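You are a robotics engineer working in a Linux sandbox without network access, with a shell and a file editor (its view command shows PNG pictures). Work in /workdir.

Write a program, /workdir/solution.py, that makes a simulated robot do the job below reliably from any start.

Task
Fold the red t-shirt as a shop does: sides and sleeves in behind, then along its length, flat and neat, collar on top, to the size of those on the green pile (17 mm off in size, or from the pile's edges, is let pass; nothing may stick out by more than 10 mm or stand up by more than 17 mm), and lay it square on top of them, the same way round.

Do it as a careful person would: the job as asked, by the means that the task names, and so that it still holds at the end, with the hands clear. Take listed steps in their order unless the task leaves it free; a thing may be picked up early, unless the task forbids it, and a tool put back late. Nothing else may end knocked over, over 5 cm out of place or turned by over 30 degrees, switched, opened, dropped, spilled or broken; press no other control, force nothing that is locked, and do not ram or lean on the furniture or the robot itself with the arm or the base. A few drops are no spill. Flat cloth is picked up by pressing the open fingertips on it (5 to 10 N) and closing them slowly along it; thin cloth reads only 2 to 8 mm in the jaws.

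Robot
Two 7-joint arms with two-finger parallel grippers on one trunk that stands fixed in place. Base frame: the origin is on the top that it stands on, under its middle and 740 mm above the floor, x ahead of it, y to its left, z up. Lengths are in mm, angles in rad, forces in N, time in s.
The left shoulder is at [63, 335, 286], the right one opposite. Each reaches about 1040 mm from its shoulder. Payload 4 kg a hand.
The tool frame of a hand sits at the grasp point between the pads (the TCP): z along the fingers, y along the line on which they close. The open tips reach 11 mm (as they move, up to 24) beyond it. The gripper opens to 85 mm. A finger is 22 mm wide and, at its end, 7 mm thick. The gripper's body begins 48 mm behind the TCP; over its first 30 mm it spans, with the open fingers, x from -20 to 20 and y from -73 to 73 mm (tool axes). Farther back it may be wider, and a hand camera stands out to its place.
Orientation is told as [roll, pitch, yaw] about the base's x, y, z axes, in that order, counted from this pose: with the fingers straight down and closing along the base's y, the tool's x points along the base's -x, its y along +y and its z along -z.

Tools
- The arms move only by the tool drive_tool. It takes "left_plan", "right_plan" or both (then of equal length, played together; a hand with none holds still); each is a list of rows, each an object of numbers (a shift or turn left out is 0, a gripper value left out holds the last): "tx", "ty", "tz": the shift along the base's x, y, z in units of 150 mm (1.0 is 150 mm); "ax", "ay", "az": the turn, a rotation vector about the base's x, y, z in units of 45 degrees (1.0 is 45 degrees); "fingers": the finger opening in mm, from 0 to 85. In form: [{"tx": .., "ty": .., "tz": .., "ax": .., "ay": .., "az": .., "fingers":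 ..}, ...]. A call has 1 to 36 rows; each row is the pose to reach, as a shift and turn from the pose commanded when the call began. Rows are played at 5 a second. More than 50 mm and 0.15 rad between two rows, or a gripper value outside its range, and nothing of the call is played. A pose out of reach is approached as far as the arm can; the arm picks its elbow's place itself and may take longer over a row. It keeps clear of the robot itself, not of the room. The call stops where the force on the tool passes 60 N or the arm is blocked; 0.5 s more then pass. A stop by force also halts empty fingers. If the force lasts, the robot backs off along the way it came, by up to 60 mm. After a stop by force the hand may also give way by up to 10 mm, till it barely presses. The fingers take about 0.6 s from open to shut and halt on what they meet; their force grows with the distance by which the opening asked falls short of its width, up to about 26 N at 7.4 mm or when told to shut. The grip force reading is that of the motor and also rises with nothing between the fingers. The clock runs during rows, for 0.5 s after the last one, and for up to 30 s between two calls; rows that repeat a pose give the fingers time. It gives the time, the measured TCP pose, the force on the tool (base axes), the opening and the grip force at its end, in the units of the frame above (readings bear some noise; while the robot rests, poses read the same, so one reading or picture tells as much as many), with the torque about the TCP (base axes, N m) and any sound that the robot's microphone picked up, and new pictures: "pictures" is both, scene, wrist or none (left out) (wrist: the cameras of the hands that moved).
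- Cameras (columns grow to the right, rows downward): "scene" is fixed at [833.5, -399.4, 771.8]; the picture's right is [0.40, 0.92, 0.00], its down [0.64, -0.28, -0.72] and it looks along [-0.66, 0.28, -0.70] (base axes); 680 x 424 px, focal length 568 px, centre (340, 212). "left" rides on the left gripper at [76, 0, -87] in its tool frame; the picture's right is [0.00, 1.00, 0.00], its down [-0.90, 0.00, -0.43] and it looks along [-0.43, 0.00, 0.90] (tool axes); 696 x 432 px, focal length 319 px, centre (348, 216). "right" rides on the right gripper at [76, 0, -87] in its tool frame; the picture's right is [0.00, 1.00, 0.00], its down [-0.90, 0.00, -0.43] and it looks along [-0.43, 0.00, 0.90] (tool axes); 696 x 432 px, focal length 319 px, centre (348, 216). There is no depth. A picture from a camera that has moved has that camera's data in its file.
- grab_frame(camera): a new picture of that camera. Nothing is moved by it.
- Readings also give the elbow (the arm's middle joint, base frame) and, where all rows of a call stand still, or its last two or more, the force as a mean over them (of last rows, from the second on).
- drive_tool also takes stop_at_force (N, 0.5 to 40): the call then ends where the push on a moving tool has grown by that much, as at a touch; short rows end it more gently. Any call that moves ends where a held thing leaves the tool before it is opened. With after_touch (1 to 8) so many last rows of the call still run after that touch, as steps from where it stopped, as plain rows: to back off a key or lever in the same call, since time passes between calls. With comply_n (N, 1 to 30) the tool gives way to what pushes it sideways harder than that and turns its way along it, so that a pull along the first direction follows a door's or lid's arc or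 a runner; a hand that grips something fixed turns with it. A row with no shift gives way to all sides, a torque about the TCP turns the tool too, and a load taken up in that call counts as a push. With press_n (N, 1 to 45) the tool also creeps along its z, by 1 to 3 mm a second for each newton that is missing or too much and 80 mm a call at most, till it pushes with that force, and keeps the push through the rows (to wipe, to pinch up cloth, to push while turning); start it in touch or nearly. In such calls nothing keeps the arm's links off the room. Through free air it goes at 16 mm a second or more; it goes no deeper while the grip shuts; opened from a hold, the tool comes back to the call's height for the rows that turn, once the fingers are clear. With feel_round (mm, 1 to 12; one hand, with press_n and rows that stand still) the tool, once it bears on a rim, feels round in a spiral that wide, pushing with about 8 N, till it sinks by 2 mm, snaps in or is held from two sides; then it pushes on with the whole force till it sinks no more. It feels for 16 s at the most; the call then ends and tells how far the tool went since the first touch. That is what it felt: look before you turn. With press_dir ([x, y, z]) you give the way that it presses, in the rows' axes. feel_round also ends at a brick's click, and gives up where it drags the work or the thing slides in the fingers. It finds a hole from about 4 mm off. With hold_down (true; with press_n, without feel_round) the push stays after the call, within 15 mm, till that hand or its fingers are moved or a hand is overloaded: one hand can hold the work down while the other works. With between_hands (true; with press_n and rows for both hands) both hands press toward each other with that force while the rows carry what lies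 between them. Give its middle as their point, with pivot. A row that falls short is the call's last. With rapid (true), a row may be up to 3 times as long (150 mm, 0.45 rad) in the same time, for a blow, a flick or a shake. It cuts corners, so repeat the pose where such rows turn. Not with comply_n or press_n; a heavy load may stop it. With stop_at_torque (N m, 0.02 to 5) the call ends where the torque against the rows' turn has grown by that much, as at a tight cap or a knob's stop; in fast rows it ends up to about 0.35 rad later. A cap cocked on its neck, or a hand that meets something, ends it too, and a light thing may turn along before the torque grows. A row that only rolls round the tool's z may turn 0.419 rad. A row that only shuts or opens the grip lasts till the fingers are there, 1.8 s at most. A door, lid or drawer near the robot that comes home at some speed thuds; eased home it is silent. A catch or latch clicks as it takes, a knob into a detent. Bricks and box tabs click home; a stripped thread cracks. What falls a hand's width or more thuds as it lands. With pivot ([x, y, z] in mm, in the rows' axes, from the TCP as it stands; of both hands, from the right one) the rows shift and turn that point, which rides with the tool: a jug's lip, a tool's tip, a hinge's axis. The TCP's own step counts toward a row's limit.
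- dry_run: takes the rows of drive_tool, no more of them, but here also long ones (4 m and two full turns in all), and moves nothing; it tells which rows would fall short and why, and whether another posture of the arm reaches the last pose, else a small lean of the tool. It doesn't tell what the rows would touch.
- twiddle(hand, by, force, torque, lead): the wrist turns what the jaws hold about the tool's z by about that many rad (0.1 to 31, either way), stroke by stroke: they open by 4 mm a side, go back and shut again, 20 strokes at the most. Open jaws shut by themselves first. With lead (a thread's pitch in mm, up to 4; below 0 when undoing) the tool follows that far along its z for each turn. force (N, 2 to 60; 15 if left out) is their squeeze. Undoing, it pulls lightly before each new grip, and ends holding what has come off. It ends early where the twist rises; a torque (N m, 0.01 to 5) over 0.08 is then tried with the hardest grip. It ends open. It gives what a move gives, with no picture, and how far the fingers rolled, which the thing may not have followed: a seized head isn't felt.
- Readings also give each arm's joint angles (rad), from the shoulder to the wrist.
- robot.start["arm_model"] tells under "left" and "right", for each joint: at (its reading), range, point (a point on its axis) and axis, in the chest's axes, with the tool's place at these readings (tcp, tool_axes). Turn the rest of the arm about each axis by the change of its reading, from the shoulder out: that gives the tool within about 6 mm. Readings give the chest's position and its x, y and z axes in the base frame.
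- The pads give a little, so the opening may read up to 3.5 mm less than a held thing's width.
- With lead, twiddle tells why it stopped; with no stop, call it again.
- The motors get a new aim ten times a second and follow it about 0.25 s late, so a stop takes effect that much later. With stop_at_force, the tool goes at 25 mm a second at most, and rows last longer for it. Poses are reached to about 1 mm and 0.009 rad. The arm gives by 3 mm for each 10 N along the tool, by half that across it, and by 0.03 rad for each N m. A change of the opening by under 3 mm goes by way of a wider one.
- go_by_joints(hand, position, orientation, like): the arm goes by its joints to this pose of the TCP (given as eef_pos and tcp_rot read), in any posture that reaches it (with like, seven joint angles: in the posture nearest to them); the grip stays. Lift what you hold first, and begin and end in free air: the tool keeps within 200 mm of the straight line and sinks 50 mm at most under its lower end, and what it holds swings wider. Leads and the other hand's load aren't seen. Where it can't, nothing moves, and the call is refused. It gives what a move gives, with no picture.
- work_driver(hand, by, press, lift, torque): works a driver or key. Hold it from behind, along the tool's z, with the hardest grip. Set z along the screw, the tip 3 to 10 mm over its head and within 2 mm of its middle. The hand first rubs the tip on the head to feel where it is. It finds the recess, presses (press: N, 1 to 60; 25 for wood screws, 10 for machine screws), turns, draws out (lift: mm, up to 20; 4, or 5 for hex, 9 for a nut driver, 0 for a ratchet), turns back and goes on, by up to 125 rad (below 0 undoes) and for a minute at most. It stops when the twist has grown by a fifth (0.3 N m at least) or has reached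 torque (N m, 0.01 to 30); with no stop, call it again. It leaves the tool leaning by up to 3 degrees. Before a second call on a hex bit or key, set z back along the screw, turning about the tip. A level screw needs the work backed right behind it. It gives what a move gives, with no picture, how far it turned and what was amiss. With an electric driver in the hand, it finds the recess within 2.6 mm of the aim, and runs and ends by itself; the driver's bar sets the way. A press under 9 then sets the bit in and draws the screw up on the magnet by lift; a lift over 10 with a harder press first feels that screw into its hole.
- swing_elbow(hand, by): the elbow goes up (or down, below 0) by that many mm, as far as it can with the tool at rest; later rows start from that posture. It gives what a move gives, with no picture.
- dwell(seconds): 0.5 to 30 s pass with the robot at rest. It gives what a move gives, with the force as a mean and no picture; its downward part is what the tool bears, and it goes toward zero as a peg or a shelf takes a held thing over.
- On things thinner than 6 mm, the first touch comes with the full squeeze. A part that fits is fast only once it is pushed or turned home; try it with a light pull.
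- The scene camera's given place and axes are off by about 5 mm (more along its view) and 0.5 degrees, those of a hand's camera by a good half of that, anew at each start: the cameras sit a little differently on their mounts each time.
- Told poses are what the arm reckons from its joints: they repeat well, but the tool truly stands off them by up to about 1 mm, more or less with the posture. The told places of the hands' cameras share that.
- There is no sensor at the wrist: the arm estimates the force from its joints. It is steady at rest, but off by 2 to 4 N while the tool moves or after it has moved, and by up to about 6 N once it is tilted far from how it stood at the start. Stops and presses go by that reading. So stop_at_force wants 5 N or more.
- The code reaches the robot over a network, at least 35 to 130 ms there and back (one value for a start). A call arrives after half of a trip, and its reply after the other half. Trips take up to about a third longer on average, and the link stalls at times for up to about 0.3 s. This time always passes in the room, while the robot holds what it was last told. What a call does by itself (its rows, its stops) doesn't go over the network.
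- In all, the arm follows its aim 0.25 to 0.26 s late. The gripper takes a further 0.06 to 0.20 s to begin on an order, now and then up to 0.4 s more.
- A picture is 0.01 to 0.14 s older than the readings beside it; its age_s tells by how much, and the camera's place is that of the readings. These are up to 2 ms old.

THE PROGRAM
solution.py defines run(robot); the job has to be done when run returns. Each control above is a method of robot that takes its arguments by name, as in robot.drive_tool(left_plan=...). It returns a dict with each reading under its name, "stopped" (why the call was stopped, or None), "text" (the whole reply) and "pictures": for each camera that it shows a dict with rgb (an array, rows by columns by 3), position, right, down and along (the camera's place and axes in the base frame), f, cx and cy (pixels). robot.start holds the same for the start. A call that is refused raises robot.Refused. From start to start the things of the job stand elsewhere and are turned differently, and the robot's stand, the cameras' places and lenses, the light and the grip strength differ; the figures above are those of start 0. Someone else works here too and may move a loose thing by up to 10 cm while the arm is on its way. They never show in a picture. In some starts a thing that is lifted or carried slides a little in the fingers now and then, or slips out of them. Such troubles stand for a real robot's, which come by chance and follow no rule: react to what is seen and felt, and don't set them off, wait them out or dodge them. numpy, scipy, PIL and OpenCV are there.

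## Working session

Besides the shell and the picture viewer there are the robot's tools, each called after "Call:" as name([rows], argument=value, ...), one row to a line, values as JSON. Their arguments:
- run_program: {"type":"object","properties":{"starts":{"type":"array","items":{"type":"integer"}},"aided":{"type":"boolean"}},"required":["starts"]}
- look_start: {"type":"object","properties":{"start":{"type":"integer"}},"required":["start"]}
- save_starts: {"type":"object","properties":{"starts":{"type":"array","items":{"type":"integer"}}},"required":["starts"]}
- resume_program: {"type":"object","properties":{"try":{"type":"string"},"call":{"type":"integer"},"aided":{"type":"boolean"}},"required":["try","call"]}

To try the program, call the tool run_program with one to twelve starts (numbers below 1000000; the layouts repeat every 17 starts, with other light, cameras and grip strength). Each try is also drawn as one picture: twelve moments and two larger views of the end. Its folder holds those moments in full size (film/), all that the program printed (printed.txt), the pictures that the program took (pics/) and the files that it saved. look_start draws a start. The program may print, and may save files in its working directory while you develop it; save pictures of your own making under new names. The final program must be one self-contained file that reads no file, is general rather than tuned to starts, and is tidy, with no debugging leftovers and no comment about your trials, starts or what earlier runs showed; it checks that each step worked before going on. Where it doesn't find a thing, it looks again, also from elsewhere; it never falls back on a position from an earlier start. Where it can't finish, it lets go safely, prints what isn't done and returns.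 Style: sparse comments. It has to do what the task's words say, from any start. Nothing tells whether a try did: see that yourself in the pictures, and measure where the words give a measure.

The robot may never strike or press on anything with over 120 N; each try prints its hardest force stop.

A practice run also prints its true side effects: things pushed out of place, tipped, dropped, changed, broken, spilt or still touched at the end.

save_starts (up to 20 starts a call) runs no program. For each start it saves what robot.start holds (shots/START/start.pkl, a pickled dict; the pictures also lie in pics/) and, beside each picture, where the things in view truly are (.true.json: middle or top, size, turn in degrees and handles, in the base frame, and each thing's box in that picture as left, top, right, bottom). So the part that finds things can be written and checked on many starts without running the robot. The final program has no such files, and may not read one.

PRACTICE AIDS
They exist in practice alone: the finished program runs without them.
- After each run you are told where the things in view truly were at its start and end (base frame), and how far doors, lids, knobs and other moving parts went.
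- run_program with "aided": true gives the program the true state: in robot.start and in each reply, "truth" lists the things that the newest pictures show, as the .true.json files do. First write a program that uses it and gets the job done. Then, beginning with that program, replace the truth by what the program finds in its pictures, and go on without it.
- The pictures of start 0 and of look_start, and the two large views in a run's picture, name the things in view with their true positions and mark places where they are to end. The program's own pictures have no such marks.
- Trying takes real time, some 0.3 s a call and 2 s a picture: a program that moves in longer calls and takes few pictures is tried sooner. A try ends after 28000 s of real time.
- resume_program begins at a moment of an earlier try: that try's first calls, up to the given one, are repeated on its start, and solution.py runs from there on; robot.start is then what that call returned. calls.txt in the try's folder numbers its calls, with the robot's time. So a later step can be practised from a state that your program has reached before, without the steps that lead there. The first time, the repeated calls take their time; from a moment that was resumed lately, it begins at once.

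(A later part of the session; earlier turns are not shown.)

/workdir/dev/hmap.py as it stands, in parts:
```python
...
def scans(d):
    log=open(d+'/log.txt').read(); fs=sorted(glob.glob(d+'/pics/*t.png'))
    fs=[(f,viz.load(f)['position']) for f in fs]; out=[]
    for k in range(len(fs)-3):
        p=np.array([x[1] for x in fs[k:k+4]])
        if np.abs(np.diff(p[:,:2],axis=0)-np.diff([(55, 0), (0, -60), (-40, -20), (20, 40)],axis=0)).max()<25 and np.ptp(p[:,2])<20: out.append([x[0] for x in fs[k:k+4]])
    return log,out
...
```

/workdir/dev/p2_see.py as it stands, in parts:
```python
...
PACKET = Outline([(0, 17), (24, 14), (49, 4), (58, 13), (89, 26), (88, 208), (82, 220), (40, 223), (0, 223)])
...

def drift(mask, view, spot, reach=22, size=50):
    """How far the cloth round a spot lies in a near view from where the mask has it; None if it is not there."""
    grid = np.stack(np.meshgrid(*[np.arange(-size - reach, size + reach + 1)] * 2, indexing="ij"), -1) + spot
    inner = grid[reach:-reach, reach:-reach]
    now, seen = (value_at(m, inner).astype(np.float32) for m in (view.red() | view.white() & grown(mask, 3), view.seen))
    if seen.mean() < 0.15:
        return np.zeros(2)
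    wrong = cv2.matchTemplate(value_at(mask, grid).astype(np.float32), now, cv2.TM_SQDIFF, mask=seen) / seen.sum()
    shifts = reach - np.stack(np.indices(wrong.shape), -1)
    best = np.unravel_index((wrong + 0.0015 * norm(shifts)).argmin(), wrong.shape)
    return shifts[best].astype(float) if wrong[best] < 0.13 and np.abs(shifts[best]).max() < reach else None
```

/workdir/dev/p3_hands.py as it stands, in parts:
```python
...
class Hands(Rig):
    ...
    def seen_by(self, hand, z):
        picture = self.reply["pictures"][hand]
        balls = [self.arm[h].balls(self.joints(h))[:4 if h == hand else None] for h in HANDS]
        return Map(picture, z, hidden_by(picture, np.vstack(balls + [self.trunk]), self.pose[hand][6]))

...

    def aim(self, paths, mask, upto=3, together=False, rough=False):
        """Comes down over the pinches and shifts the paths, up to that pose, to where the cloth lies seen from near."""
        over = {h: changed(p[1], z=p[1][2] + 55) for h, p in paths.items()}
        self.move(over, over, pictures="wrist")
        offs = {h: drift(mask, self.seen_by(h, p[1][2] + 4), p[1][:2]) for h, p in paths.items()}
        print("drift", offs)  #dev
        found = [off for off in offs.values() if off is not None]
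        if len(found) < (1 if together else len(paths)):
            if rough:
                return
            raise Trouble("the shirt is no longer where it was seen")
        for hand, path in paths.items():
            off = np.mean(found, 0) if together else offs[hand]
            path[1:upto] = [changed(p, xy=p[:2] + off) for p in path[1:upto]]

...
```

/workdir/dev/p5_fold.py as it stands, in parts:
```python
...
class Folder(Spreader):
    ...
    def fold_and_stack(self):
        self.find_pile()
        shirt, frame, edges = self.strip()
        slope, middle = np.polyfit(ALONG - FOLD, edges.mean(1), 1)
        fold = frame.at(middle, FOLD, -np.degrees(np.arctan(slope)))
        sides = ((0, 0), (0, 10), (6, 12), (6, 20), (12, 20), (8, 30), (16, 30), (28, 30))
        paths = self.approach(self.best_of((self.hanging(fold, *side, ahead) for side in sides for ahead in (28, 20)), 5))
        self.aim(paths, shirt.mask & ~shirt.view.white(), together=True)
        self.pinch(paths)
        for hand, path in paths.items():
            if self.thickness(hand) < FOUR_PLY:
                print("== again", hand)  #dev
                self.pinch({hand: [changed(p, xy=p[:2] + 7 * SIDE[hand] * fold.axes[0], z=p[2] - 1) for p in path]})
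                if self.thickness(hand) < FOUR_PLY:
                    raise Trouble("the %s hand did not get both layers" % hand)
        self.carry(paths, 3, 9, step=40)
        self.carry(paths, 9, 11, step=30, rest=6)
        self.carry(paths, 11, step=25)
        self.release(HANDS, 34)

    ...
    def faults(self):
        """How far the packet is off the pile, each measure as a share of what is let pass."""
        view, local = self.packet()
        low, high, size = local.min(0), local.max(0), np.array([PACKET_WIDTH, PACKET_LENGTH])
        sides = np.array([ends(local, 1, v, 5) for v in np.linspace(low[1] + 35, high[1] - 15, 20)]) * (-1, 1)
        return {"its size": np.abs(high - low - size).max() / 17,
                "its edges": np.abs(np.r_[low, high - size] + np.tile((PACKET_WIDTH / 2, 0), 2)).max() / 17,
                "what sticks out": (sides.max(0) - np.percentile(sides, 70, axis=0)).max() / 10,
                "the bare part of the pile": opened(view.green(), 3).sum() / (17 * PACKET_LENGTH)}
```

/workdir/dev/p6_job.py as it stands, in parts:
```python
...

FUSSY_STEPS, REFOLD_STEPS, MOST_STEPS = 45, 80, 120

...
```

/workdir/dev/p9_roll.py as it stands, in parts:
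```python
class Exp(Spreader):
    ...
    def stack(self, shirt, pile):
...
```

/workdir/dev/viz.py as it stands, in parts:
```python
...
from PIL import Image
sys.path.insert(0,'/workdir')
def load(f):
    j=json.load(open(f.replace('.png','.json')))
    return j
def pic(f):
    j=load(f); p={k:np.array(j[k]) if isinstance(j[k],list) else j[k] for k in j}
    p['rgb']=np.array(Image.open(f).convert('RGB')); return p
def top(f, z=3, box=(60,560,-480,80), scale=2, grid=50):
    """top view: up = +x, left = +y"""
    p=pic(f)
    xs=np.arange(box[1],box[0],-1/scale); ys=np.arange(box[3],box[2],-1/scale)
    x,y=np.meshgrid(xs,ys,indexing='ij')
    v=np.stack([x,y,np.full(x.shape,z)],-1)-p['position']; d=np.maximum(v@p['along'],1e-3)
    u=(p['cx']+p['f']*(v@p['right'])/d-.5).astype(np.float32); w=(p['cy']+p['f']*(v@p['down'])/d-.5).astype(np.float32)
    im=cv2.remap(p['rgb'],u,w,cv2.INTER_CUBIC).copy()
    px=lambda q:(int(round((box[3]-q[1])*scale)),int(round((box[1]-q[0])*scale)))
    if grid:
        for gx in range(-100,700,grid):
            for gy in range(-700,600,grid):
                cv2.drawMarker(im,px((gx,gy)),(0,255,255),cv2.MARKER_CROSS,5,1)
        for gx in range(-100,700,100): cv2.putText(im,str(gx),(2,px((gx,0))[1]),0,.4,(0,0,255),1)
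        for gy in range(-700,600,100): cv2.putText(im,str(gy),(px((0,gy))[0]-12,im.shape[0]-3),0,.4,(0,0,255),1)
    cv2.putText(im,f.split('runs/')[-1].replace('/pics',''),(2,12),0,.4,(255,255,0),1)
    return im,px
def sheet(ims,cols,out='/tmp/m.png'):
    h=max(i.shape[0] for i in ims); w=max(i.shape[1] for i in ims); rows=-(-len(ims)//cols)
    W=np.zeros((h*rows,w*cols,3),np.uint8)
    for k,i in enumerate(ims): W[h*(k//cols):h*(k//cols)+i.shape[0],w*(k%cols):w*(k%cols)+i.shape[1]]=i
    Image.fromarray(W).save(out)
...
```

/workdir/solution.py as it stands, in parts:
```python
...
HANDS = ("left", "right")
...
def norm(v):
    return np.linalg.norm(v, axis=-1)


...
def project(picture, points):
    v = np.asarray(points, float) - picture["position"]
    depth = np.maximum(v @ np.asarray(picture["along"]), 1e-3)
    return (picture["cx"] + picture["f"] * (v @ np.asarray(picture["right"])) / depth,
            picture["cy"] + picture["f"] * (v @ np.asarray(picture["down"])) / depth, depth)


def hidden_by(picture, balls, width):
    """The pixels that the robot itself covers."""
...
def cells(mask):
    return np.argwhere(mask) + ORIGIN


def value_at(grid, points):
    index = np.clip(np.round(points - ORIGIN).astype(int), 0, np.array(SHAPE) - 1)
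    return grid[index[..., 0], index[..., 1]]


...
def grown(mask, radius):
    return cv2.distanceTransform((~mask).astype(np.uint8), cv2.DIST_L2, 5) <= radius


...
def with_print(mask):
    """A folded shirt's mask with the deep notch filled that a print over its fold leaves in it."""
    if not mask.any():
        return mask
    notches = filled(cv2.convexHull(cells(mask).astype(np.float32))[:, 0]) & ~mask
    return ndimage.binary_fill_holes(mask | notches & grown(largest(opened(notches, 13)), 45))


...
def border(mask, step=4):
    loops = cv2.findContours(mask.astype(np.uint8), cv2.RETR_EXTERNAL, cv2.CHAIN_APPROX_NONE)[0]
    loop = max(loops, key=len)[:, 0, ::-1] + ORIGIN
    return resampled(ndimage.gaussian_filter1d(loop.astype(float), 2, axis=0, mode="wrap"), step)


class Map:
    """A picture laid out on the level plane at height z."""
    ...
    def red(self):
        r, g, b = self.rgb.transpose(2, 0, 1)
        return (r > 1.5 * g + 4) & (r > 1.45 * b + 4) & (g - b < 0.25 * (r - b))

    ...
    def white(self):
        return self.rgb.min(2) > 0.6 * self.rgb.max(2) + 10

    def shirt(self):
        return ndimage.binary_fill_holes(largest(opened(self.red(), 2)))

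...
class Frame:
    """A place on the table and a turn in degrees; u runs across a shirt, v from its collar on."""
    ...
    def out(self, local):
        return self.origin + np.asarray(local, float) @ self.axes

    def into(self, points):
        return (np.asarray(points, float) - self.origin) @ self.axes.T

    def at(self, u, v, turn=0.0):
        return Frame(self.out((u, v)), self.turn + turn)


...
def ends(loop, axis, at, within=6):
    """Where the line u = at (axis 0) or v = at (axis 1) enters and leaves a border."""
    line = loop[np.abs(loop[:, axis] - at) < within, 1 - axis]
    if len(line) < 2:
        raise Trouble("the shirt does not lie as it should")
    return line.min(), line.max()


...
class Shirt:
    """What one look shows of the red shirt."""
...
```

```bash
cd /workdir/dev; cat > t27.py <<'EOF'
import sys,glob,re; sys.path.insert(0,'/workdir')
import viz,numpy as np,cv2
from solution import *
np.set_printoptions(precision=0,suppress=True,linewidth=200)
PILES={12:(273,222,90),13:(377,149,85),14:(308,216,121),15:(329,129,83),16:(345,271,85),0:(302,251,65),1:(326,261,100),2:(314,271,80),3:(326,131,91),4:(328,141,73),5:(289,258,60),6:(375,181,66),8:(303,195,104)}
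import json,os
ims=[]
for d in sys.argv[1:]:
    s=int(d.split('start')[1])
    if s%17 not in PILES:
        t=[t for f in glob.glob('/workdir/shots/%d/pics/*.true.json'%(s%17)) for t in json.load(open(f))['things'] if t['name'].startswith('folded')]
        print(t); continue
    x,y,a=PILES[s%17]
    pile=Frame((x,y),a+180).at(0,-114.5)
    f=sorted(glob.glob(d+'/pics/*_left.png'),key=lambda f:int(f.split('/')[-1].split('_')[0]))[-1]; p=viz.pic(f)
    m=Map(p,55,hidden_by(p,np.zeros((0,4)),85)); mask=with_print(m.shirt()); L=pile.into(border(mask,2)[0])
    prof=np.array([ends(L,1,v,6) for v in range(35,210,28)])
    sides=np.array([ends(L,1,v,5) for v in np.linspace(L[:,1].min()+35,L[:,1].max()-15,20)])*(-1,1)
    print(s,f.split('/')[-1],'size',np.ptp(L,axis=0),'edges',np.r_[L.min(0),L.max(0)]-(-94.5,0,94.5,229),'widths',np.diff(prof)[:,0],'out',(sides.max(0)-np.median(sides,0)),'skew %.1f'%np.degrees(np.polyfit(range(35,210,28),prof.mean(1),1)[0]))
    P=pile.out(np.stack(np.meshgrid(np.arange(135,-135,-.75),np.arange(-30,260,.75)),-1))
    u,v,_=project(p,np.concatenate([P,np.full(P.shape[:2]+(1,),55.)],-1))
    im=cv2.remap(p['rgb'],(u-.5).astype('f'),(v-.5).astype('f'),cv2.INTER_CUBIC).copy()
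    cv2.rectangle(im,(int(40.5/.75),40),(int(229.5/.75),int(259/.75)),(0,255,0),1); cv2.putText(im,str(s),(4,18),0,.6,(0,0,255),2); ims.append(im)
viz.sheet(ims,4)
EOF
python3 t27.py ../runs/038_start*
```

```text
29 328_left.png size [204. 223.] edges [-6.  1.  8. -6.] widths [200. 201. 197. 189. 182. 177. 171.] out [13.  4.] skew 1.9
30 162_left.png size [187. 230.] edges [14.  2. 12.  3.] widths [179. 183. 186. 180. 173. 164. 161.] out [1. 6.] skew -2.8
31 610_left.png size [198. 229.] edges [-4.  7.  5.  7.] widths [194. 198. 193. 186. 177. 170. 167.] out [12.  4.] skew 2.5
32 154_left.png size [200. 225.] edges [-11.   3.   0.  -1.] widths [200. 198. 194. 186. 177. 171. 168.] out [8. 9.] skew 0.4
33 167_left.png size [201. 223.] edges [-4. 10.  8.  4.] widths [200. 200. 192. 184. 174. 167. 163.] out [12. 10.] skew 1.5
34 193_left.png size [190. 234.] edges [ 0. -5.  1.  0.] widths [189. 188. 188. 182. 179. 175. 173.] out [1. 7.] skew -1.8
35 271_left.png size [195. 219.] edges [-8. 14. -2.  4.] widths [183. 194. 192. 185. 177. 169. 160.] out [7. 8.] skew 0.6
36 278_left.png size [192. 226.] edges [ 4. -4.  8. -7.] widths [188. 192. 185. 178. 170. 165. 162.] out [ 5. 10.] skew -0.8
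37 167_left.png size [190. 227.] edges [6. 7. 6. 5.] widths [188. 188. 188. 183. 176. 169. 165.] out [3. 7.] skew -0.5
38 153_left.png size [192. 233.] edges [11.  9. 13. 13.] widths [175. 187. 190. 186. 177. 171. 164.] out [ 4. 12.] skew 0.0
39 314_left.png size [194. 224.] edges [-16.  -2. -10.  -6.] widths [193. 191. 186. 179. 174. 167. 163.] out [7. 8.] skew 0.3
40 159_left.png size [199. 237.] edges [ 1. -6. 11.  2.] widths [193. 198. 196. 186. 178. 174. 172.] out [7. 8.] skew -0.3
```

View /tmp/m.png

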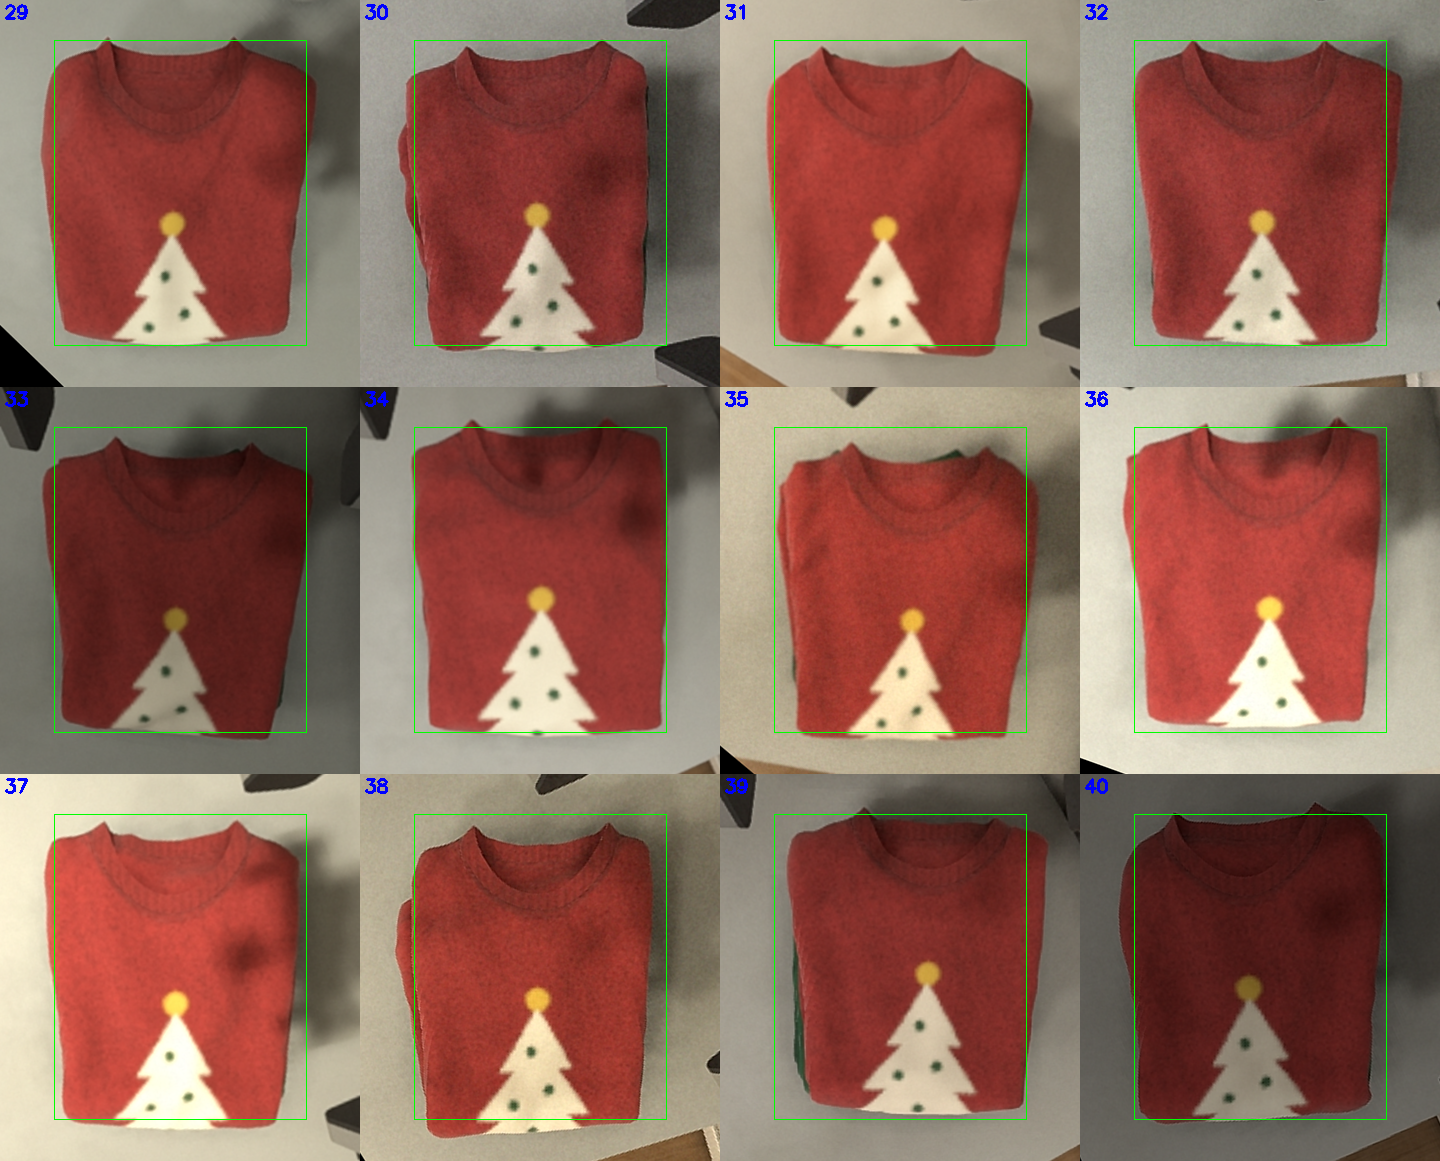

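```bash
cd /workdir/dev; cat > t28.py <<'EOF'
import sys,glob,re; sys.path.insert(0,'/workdir')
import viz,numpy as np,cv2
from solution import *
np.set_printoptions(precision=1,suppress=True,linewidth=200)
exec(re.search(r'PILES=.*',open('t27.py').read())[0])
ims=[]
for d in sorted(glob.glob('../runs/038_start*')):
    s=int(d.split('start')[1]); x,y,a=PILES[s%17]; pile=Frame((x,y),a+180).at(0,-114.5)
    f=sorted(glob.glob(d+'/pics/*_left.png'),key=lambda f:int(f.split('/')[-1].split('_')[0]))[-1]; p=viz.pic(f)
    m=Map(p,55,hidden_by(p,np.zeros((0,4)),85)); L=pile.into(border(with_print(m.shirt()),2)[0])
    sides=np.array([ends(L,1,v,5) for v in np.linspace(L[:,1].min()+38,L[:,1].max()-15,20)])*(-1,1)
    print(s,'pct70',sides.max(0)-np.percentile(sides,70,axis=0),'chord',(sides-np.linspace(sides[0],sides[-1],20)).max(0),'beyond corners',sides.max(0)-np.maximum(sides[0],sides[-1]))
    if s in (30,38,35,29):
        P=pile.out(np.stack(np.meshgrid(np.arange(125,55,-.25),np.arange(0,240,.25)),-1))
        u,v,_=project(p,np.concatenate([P,np.full(P.shape[:2]+(1,),55.)],-1))
        im=cv2.remap(p['rgb'],(u-.5).astype('f'),(v-.5).astype('f'),cv2.INTER_CUBIC); im=np.clip(im*1.5,0,255).astype(np.uint8)
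        for k in range(7):
            for yy in range(0,960,80): cv2.drawMarker(im,(20+40*k,yy),(0,255,255),cv2.MARKER_CROSS,5,1)
        cv2.putText(im,str(s),(4,18),0,.6,(0,0,255),2); ims.append(im)
viz.sheet(ims,4)
EOF
python3 t28.py; for s in 35 39; do ls ../runs/038_start$s/pics/*.png | xargs -n1 basename | sort -n | tr '\n' ' '; echo; done
```

```text
29 pct70 [6.9 2. ] chord [1.3 7.2] beyond corners [0.  3.8]
30 pct70 [1.  5.4] chord [ 2.5 10.9] beyond corners [1.5 6.4]
31 pct70 [5.3 1.1] chord [2.4 2.6] beyond corners [0.1 0.6]
32 pct70 [3.2 3.7] chord [2.7 1.1] beyond corners [0.  0.2]
33 pct70 [5.9 4.6] chord [3.  0.8] beyond corners [0. 0.]
34 pct70 [0.4 1.6] chord [2.6 2.7] beyond corners [1.3 0. ]
35 pct70 [2.6 3.1] chord [4.8 4.2] beyond corners [0.1 2.2]
36 pct70 [2.  4.2] chord [2.5 6.2] beyond corners [0.6 3.3]
37 pct70 [1.2 2. ] chord [4.1 2. ] beyond corners [0.5 0. ]
38 pct70 [1.4 3.9] chord [ 2.1 15.6] beyond corners [ 0.5 12.3]
39 pct70 [2.7 4.2] chord [2.6 1.9] beyond corners [0.  0.1]
40 pct70 [2.1 2.7] chord [3.4 8.3] beyond corners [1. 6.]
000_left.png 000_right.png 000_scene.png 002_left.png 005_left.png 008_right.png 011_right.png 019_left.png 022_left.png 032_right.png 037_left.png 037_right.png 048_right.png 052_left.png 052_right.png 062_right.png 066_left.png 066_right.png 076_right.png 080_left.png 080_right.png 088_right.png 092_left.png 092_right.png 100_right.png 110_left.png 112_right.png 116_left.png 116_right.png 120_left.png 122_right.png 126_left.png 126_right.png 129_left.png 131_right.png 135_left.png 135_right.png 138_left.png 141_right.png 144_left.png 144_right.png 149_right.png 151_right.png 156_left.png 158_left.png 165_right.png 167_right.png 173_left.png 175_left.png 182_right.png 185_left.png 185_right.png 193_right.png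 197_left.png 197_right.png 205_right.png 209_left.png 209_right.png 218_right.png 221_left.png 221_right.png 229_right.png 232_left.png 232_right.png 240_right.png 248_left.png 251_right.png 254_left.png 254_right.png 264_left.png 271_left.png 
000_left.png 000_right.png 000_scene.png 002_left.png 005_left.png 008_right.png 011_right.png 019_left.png 021_left.png 030_right.png 033_right.png 041_left.png 044_left.png 052_right.png 056_left.png 056_right.png 066_right.png 070_left.png 070_right.png 079_right.png 082_right.png 087_left.png 089_left.png 097_right.png 101_left.png 101_right.png 111_right.png 114_left.png 114_right.png 122_right.png 126_left.png 126_right.png 134_right.png 143_left.png 146_right.png 149_left.png 149_right.png 153_left.png 155_right.png 158_left.png 158_right.png 162_left.png 164_right.png 168_left.png 168_right.png 171_left.png 173_right.png 179_left.png 179_right.png 183_right.png 185_right.png 190_left.png 192_left.png 199_right.png 201_right.png 207_left.png 209_left.png 216_right.png 218_right.png 223_left.png 225_left.png 231_right.png 235_right.png 240_left.png 242_left.png 249_right.png 252_left.png 252_right.png 260_right.png 263_left.png 263_right.png 270_right.png 273_left.png 273_right.png 281_right.png 290_left.png 292_right.png 295_left.png 295_right.png 305_left.png 314_left.png 
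```

View /tmp/m.png

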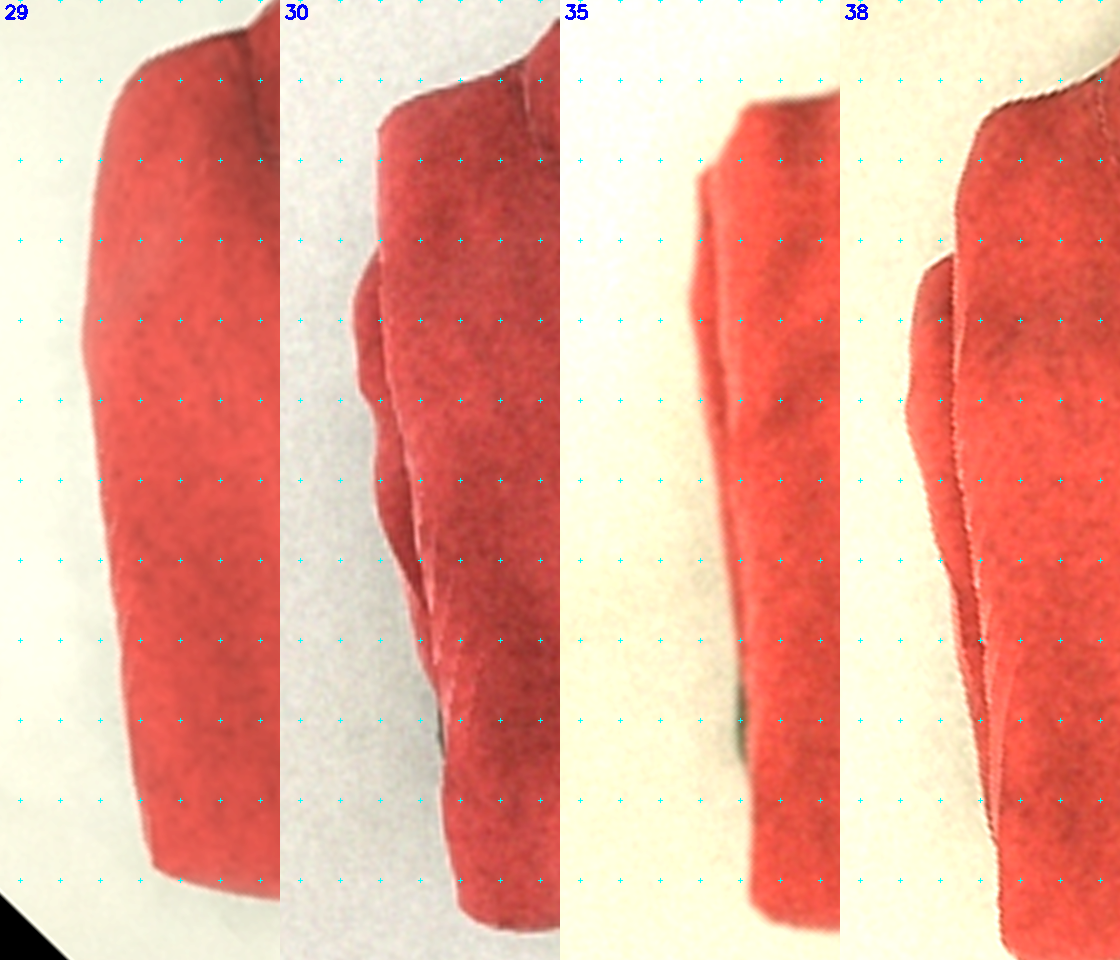

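```bash
cd /workdir/dev; cat > t29.py <<'EOF'
import sys,glob,re; sys.path.insert(0,'/workdir')
import viz,numpy as np,cv2
from solution import *
ims=[]
for s,top,near in ((35,112,116),(39,146,149),(35,251,254),(39,292,295)):
    d='../runs/038_start%d/pics/'%s
    p=viz.pic(d+'%03d_right.png'%top); sh=Shirt(Map(p,7,hidden_by(p,np.zeros((0,4)),85))); mask=sh.mask&~sh.view.white()
    c=cells(sh.mask).mean(0).round().astype(int); g=np.stack(np.meshgrid(*[np.arange(-130,130)]*2,indexing='ij'),-1)+c
    ims+= [value_at(sh.view.rgb,g).astype(np.uint8), np.dstack([value_at(mask,g)*255]*3).astype(np.uint8)]
    for h in HANDS:
        q=viz.pic(d+'%03d_%s.png'%(near,h)); v=Map(q,7,hidden_by(q,np.zeros((0,4)),44))
        now=v.red()|v.white()&grown(mask,3)
        ims+=[value_at(v.rgb,g).astype(np.uint8), np.dstack([value_at(now,g)*255,value_at(mask,g)*255,value_at(~v.seen,g)*255]).astype(np.uint8)]
viz.sheet(ims,6)
EOF
python3 t29.py
```

```text
(no output)
```

View /tmp/m.png

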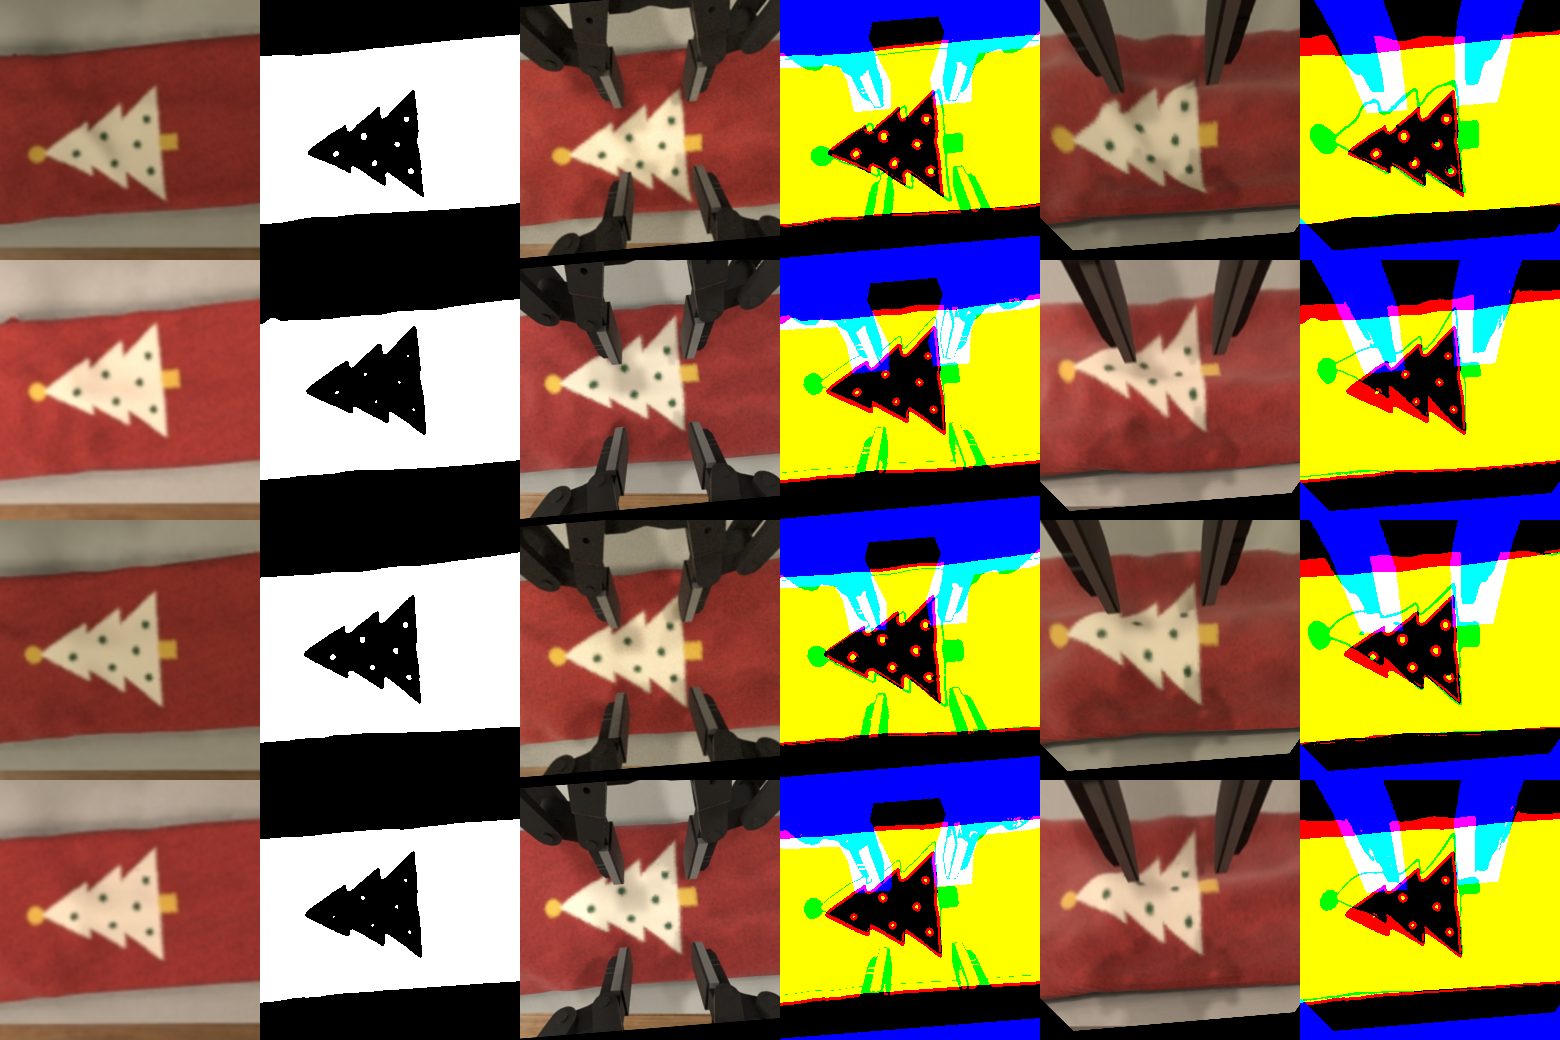

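```bash
cd /workdir/dev; cat > t30.py <<'EOF'
import sys,glob,re; sys.path.insert(0,'/workdir')
import viz,numpy as np,cv2
from solution import *
from multiprocessing import Pool
np.set_printoptions(precision=0,suppress=True,linewidth=200)
def tip(p):
    z=.9024*p['along']-.4308*p['down']; x=-.4308*p['along']-.9024*p['down']
    return p['position']-76*x+(87+24)*z
def match(mask,now,seen,spot,reach=22,size=50):
    grid = np.stack(np.meshgrid(*[np.arange(-size - reach, size + reach + 1)] * 2, indexing="ij"), -1) + spot
    inner = grid[reach:-reach, reach:-reach]
    now, seen = (value_at(m, inner).astype(np.float32) for m in (now, seen))
    wrong = cv2.matchTemplate(value_at(mask, grid).astype(np.float32), now, cv2.TM_SQDIFF, mask=seen) / seen.sum()
    shifts = reach - np.stack(np.indices(wrong.shape), -1)
    best = np.unravel_index((wrong + 0.0015 * norm(shifts)).argmin(), wrong.shape)
    return [*shifts[best], 100*wrong[best]]
def one(job):
    top,near=job
    p=viz.pic(top); sh=Shirt(Map(p,7,hidden_by(p,np.zeros((0,4)),85))); old=sh.mask&~sh.view.white(); red=sh.view.red()
    qs=[viz.pic(f) for f in near]; out=[]
    for k,q in enumerate(qs):
        t=tip(q); o=qs[1-k]; zo=.9024*o['along']-.4308*o['down']
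        balls=np.array([[*(tip(o)-24*zo),22],[*(tip(o)-69*zo+30*o['right']),28],[*(tip(o)-69*zo-30*o['right']),28]])
        hid=hidden_by(q,balls,44); v=Map(q,7,hid); w=Map(q,12,hid)
        out.append(match(old,v.red()|v.white()&grown(old,3),v.seen,t[:2])+match(red,v.red(),v.seen,t[:2])+match(red,w.red(),w.seen,t[:2]))
    return near[0].split('/')[2]+near[0].split('/')[-1][:3],np.array(out).ravel()
jobs=[]
for d in sorted(glob.glob('../runs/03[68]_start*')):
    fs=sorted(glob.glob(d+'/pics/*t.png'))
    for i,f in enumerate(fs):
        r=f.replace('left','right')
        if f.endswith('left.png') and r in fs and '/000' not in f:
            a,b=tip(viz.pic(f)),tip(viz.pic(r))
            if norm(a-b)<75 and fs[i-1].endswith('right.png'): jobs.append((fs[i-1],(f,r)))
with Pool(4) as P: R=P.map(one,jobs)
print('left: old | red7 | red12    right: old | red7 | red12')
for n,r in R: print(n.ljust(16),' | '.join('%3d %3d %3d'%tuple(x) for x in r.reshape(-1,3)))
A=np.array([r for n,r in R]); print(A.mean(0).round(1).tolist()); print(A.std(0).round(1).tolist())
EOF
time python3 t30.py
```

```text
left: old | red7 | red12    right: old | red7 | red12
036_start1129      0  -3  10 |  -2   0   1 |  -2   1   0 |  -2  -3  10 |  -3   2   8 |  -2   1   5
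036_start10221     1  -3   8 |   0   0   2 |   0   1   1 |  -3  -3  12 |  -5   0   8 |  -3  -1   4
036_start11174     0  -3  11 |   0   1   0 |   1   1   1 |   1   0  11 |  -1  -1   9 |   2  -2   6
036_start13116     0   3  12 |  -5  -6   1 |  -5  -6   1 |  -1   0   9 |  -4  -2   5 |  -1  -3   4
036_start14114     4  -1  13 |   3   7   2 |   4   7   1 |  -2   2  13 |  -2  -2   4 |   2  -3   2
036_start14123     4  -1  13 |   3   7   1 |   4   7   1 |  -2   2  13 |  -1  -2   4 |   2  -3   2
036_start14133     4  -1  13 |   3   7   2 |   4   7   1 |  -2   2  13 |  -1  -2   4 |   3  -3   2
036_start15135     4  -2   6 |   1   1   3 |   2   1   2 |  -4  -3   8 |  -4   0   2 |   0  -1   2
036_start16144     0   3  11 |  -5  -7   1 |  -5  -7   1 |  -1   0   6 |  -2   0   5 |   1  -1   3
036_start17174     3  -2   6 |   2   2   2 |   3   2   1 |   0   0  12 |  -1   0   8 |   1  -2   5
036_start26193     5  -2   7 |   2  -1   1 |   2  -1   1 |  -4  -3   8 |  -5  -2   4 |  -1  -2   3
036_start3123      2   2   9 |   3  -3   1 |   4  -4   1 |  -2   0  12 |  -3  -1  10 |  -1  -2   7
036_start6193      2   2  10 |   1   0   1 |   1  -1   1 |  -1   1  12 |  -4  -1   4 |   0  -2   1
036_start8112      0  -3   9 |  -1   0   1 |   0   0   1 |  -1  -3   8 |  -3   0   9 |   0   0   6
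038_start29310     3  -2   9 |   3   2   1 |   4   2   1 |  -2  -3  10 |  -1   1   4 |   2   0   4
038_start30144     3   1   8 |   2  -1   1 |   4  -2   1 |  -3  -3   8 |  -3   1   7 |  -1  -1   4
038_start31129     4  -2   8 |   1   1   2 |   2   1   1 |  -2  -3  11 |  -3   3   2 |   0   2   1
038_start31251     1  -2   8 |   1   1   2 |   2   1   1 |  -3  -3  10 |  -4   3   2 |   0   2   1
038_start31458     3  -2   5 |   2   2   1 |   3   1   0 |  -7  -3  11 |  -6   3   4 |  -1   2   4
038_start31594     2  -2  10 |   1   2   2 |   3   1   1 |  -2  -3  11 |  -3   3   5 |   0   2   4
038_start32136     4  -2   9 |  -2   3   0 |  -1   2   1 |  -3  -3  10 |  -3   0   3 |   0  -1   3
038_start33146     1   0   8 |   5  -3   2 |   7  -4   3 |  -3  -3   8 |  -3   1   3 |   1   0   2
038_start34175     3   1  10 |   2  -3   2 |   2  -3   1 |  -3   0  13 |  -4  -3   7 |  -3  -4   5
038_start35116     2  -2  13 |   3   4   2 |   3   4   4 |   2   2  14 |  -2  -1   6 |   1  -2   3
038_start35126     2  -2  13 |   2   5   2 |   4   4   3 |   2   2  15 |  -1  -1   7 |   1  -2   4
038_start35135     3  -1  13 |   3   5   1 |   4   4   3 |   2   2  14 |  -2  -1   6 |   1  -2   3
038_start35144     2  -2  13 |   2   5   1 |   3   4   3 |   2   2  14 |  -2  -1   6 |   1  -2   3
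038_start35254     2  -2  13 |   3   5   1 |   4   4   2 |  -1  -3  11 |  -1  -1   7 |   0  -2   5
038_start36261    -2  -3  10 |  -4   1   2 |  -4   2   1 |   1  -3  11 |  -1   3  11 |   1   2   8
038_start37147     3  -2   9 |   0   6   1 |   1   6   1 |  -2  -3  11 |  -5   2   6 |  -1   1   4
038_start38134     2  -2  11 |   3   2   1 |   5   2   1 |  -5  -3  11 |  -5   1   6 |  -2   0   5
038_start39149    -2   2  15 |  -6  -1   1 |  -6  -1   3 |   2  -2  15 |   0   0  14 |   0  -1   9
038_start39158    -2   2  15 |  -6  -1   1 |  -6  -1   2 |   1  -2  15 |   0   0  14 |   0  -1  10
038_start39168    -2   2  15 |  -6  -1   1 |  -6  -1   3 |   1  -2  15 |   0   0  13 |   0  -1   9
038_start39179    -3   2  16 |  -6  -1   1 |  -7  -1   2 |   1  -2  15 |   0   0  13 |   0  -1   9
038_start39295     1   3  14 |  -6  -1   1 |  -5  -1   2 |  -1   1  10 |  -2  -1   9 |   0   0   7
038_start40142     3  -2  10 |   1   1   2 |   1   1   1 |  -4  -3  10 |  -5  -1   7 |  -2  -2   5
[1.7, -0.8, 11.1, 0.1, 1.1, 1.8, 0.8, 0.9, 2.1, -1.4, -1.2, 11.8, -2.6, 0.0, 7.1, 0.0, -0.9, 5.0]
[2.0, 2.0, 2.8, 3.3, 3.3, 0.5, 3.7, 3.3, 0.9, 2.2, 2.0, 2.3, 1.7, 1.6, 3.3, 1.4, 1.6, 2.3]
real	0m20.916s
user	0m32.549s
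sys	0m2.589s
```

```bash
cd /workdir/dev; python3 - <<'EOF'
def sub(f,a,b):
    s=open(f).read(); assert s.count(a)==1,(f,a,s.count(a)); open(f,'w').write(s.replace(a,b))
f='p2_see.py'
sub(f,'''def drift(mask, view, spot, reach=22, size=50):
    """How far the cloth round a spot lies in a near view from where the mask has it; None if it is not there."""
''','''def drift(mask, cloth, seen, spot, reach=22, size=50):
    """How far the cloth round a spot lies from where the mask has it; None if it is not there."""
''')
sub(f,'''for m in (view.red() | view.white() & grown(mask, 3), view.seen))''','''for m in (cloth, seen))''')
f='p3_hands.py'
sub(f,'''    def aim(self, paths, mask, upto=3, together=False, rough=False):
        """Comes down over the pinches and shifts the paths, up to that pose, to where the cloth lies seen from near."""
''','''    def aim(self, paths, mask, upto=3, by_print=False, rough=False):
        """Comes down over the pinches and shifts the paths, up to that pose, to where the cloth lies seen from near.

        With by_print the mask leaves the shirt's print out, and the hands shift alike.
        """
''')
sub(f,'''        offs = {h: drift(mask, self.seen_by(h, p[1][2] + 4), p[1][:2]) for h, p in paths.items()}
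''','''        offs = {}
        for hand, path in paths.items():
            view = self.seen_by(hand, path[1][2] + (9 if by_print else 4))
            cloth = view.red() if by_print else view.red() | view.white() & grown(mask, 3)
            offs[hand] = drift(mask, cloth, view.seen, path[1][:2])
''')
sub(f,'(1 if together else','(1 if by_print else'); sub(f,'if together else offs','if by_print else offs')
f='p5_fold.py'
sub(f,'self.aim(paths, shirt.mask & ~shirt.view.white(), together=True)','self.aim(paths, shirt.view.red(), by_print=True)')
sub(f,'np.linspace(low[1] + 35, high[1] - 15, 20)]) * (-1, 1)\n','''np.linspace(low[1] + 38, high[1] - 15, 20)]) * (-1, 1)
        flare = (sides - np.percentile(sides, 70, axis=0)).max()
        bulge = (sides - np.linspace(sides[0], sides[-1], len(sides))).max()
''')
sub(f,'(sides.max(0) - np.percentile(sides, 70, axis=0)).max() / 10,','max(flare, 0.9 * bulge) / 10,')
sub('p6_job.py','= 45, 80, 120','= 45, 60, 120')
EOF
./final.sh; grep -n together ../solution.py; python3 t26.py 2>&1 | grep -v '!!' | tail -14 | head -9
for d in ../runs/038_start*; do echo "${d##*/} $(tail -1 $d/calls.txt) $(stat -c %y $d/solution.py | cut -c12-19) $(ls -l --time-style=+%T $d/pics/002_left.png 2>/dev/null| awk '{print $6}') $(stat -c %y $d/film.png | cut -c12-19)"; done; nproc
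cat > t31.py <<'EOF'
import sys,glob,re; sys.path.insert(0,'/workdir')
import viz,numpy as np,cv2
from solution import *
np.set_printoptions(precision=0,suppress=True,linewidth=200)
pile=Frame((308,216),301).at(0,-114.5); ims=[]
for f in sorted(glob.glob('../runs/038_start31/pics/*_left.png')):
    p=viz.pic(f)
    if abs(p['position'][2]-385)>25 or norm(p['position'][:2]-(308,216))>50: continue
    m=Map(p,55,hidden_by(p,np.zeros((0,4)),85)); k=with_print(m.shirt())
    if k.sum()<.5*PACKET.area: continue
    L=pile.into(border(k,2)[0])
    if abs(L[:,0].mean())>40: continue
    print(f[-12:],np.ptp(L,axis=0),np.r_[L.min(0),L.max(0)]-(-94.5,0,94.5,229))
EOF
python3 t31.py
```

```text
('its size', np.float64(0.3316903099142223))
fold_far_side ok
by_shoulders the arms have no room there
by_hem ok
by_far_ends ok
by_left_hand ok
by_hem ok
('its size', np.float64(0.3316903099142223))
90 90 0.030000000000000027
038_start29 276 1262.8 s drive_tool 09:57:11 00:00:00 00:00:00
038_start30 125 587.4 s drive_tool 09:57:37 00:00:00 00:00:00
038_start31 548 2628.2 s drive_tool 09:57:38 00:00:00 00:00:00
038_start32 118 563.8 s drive_tool 09:57:10 00:00:00 00:00:00
038_start33 128 629.7 s drive_tool 09:57:36 00:00:00 00:00:00
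038_start34 152 711.8 s drive_tool 09:57:10 00:00:00 00:00:00
038_start35 223 1075.6 s drive_tool 09:57:10 00:00:00 00:00:00
038_start36 229 1060.8 s drive_tool 09:57:07 00:00:00 00:00:00
038_start37 128 594.1 s drive_tool 09:57:34 00:00:00 00:00:00
038_start38 117 557.1 s drive_tool 09:57:32 00:00:00 00:00:00
038_start39 262 1173.8 s drive_tool 09:57:35 00:00:00 00:00:00
038_start40 123 590.5 s drive_tool 09:57:09 00:00:00 00:00:00
2
140_left.png [206. 231.] [-10.   3.   8.   4.]
148_left.png [207. 229.] [-11.  -0.   7.  -0.]
259_left.png [201. 226.] [-8.  9.  5.  6.]
267_left.png [208. 231.] [-11.   1.   8.   3.]
466_left.png [203. 228.] [-5.  3.  8.  1.]
474_left.png [206. 227.] [-10.   1.   7.  -1.]
603_left.png [194. 229.] [-1.  9.  5.  9.]
610_left.png [198. 229.] [-4.  7.  5.  7.]
```

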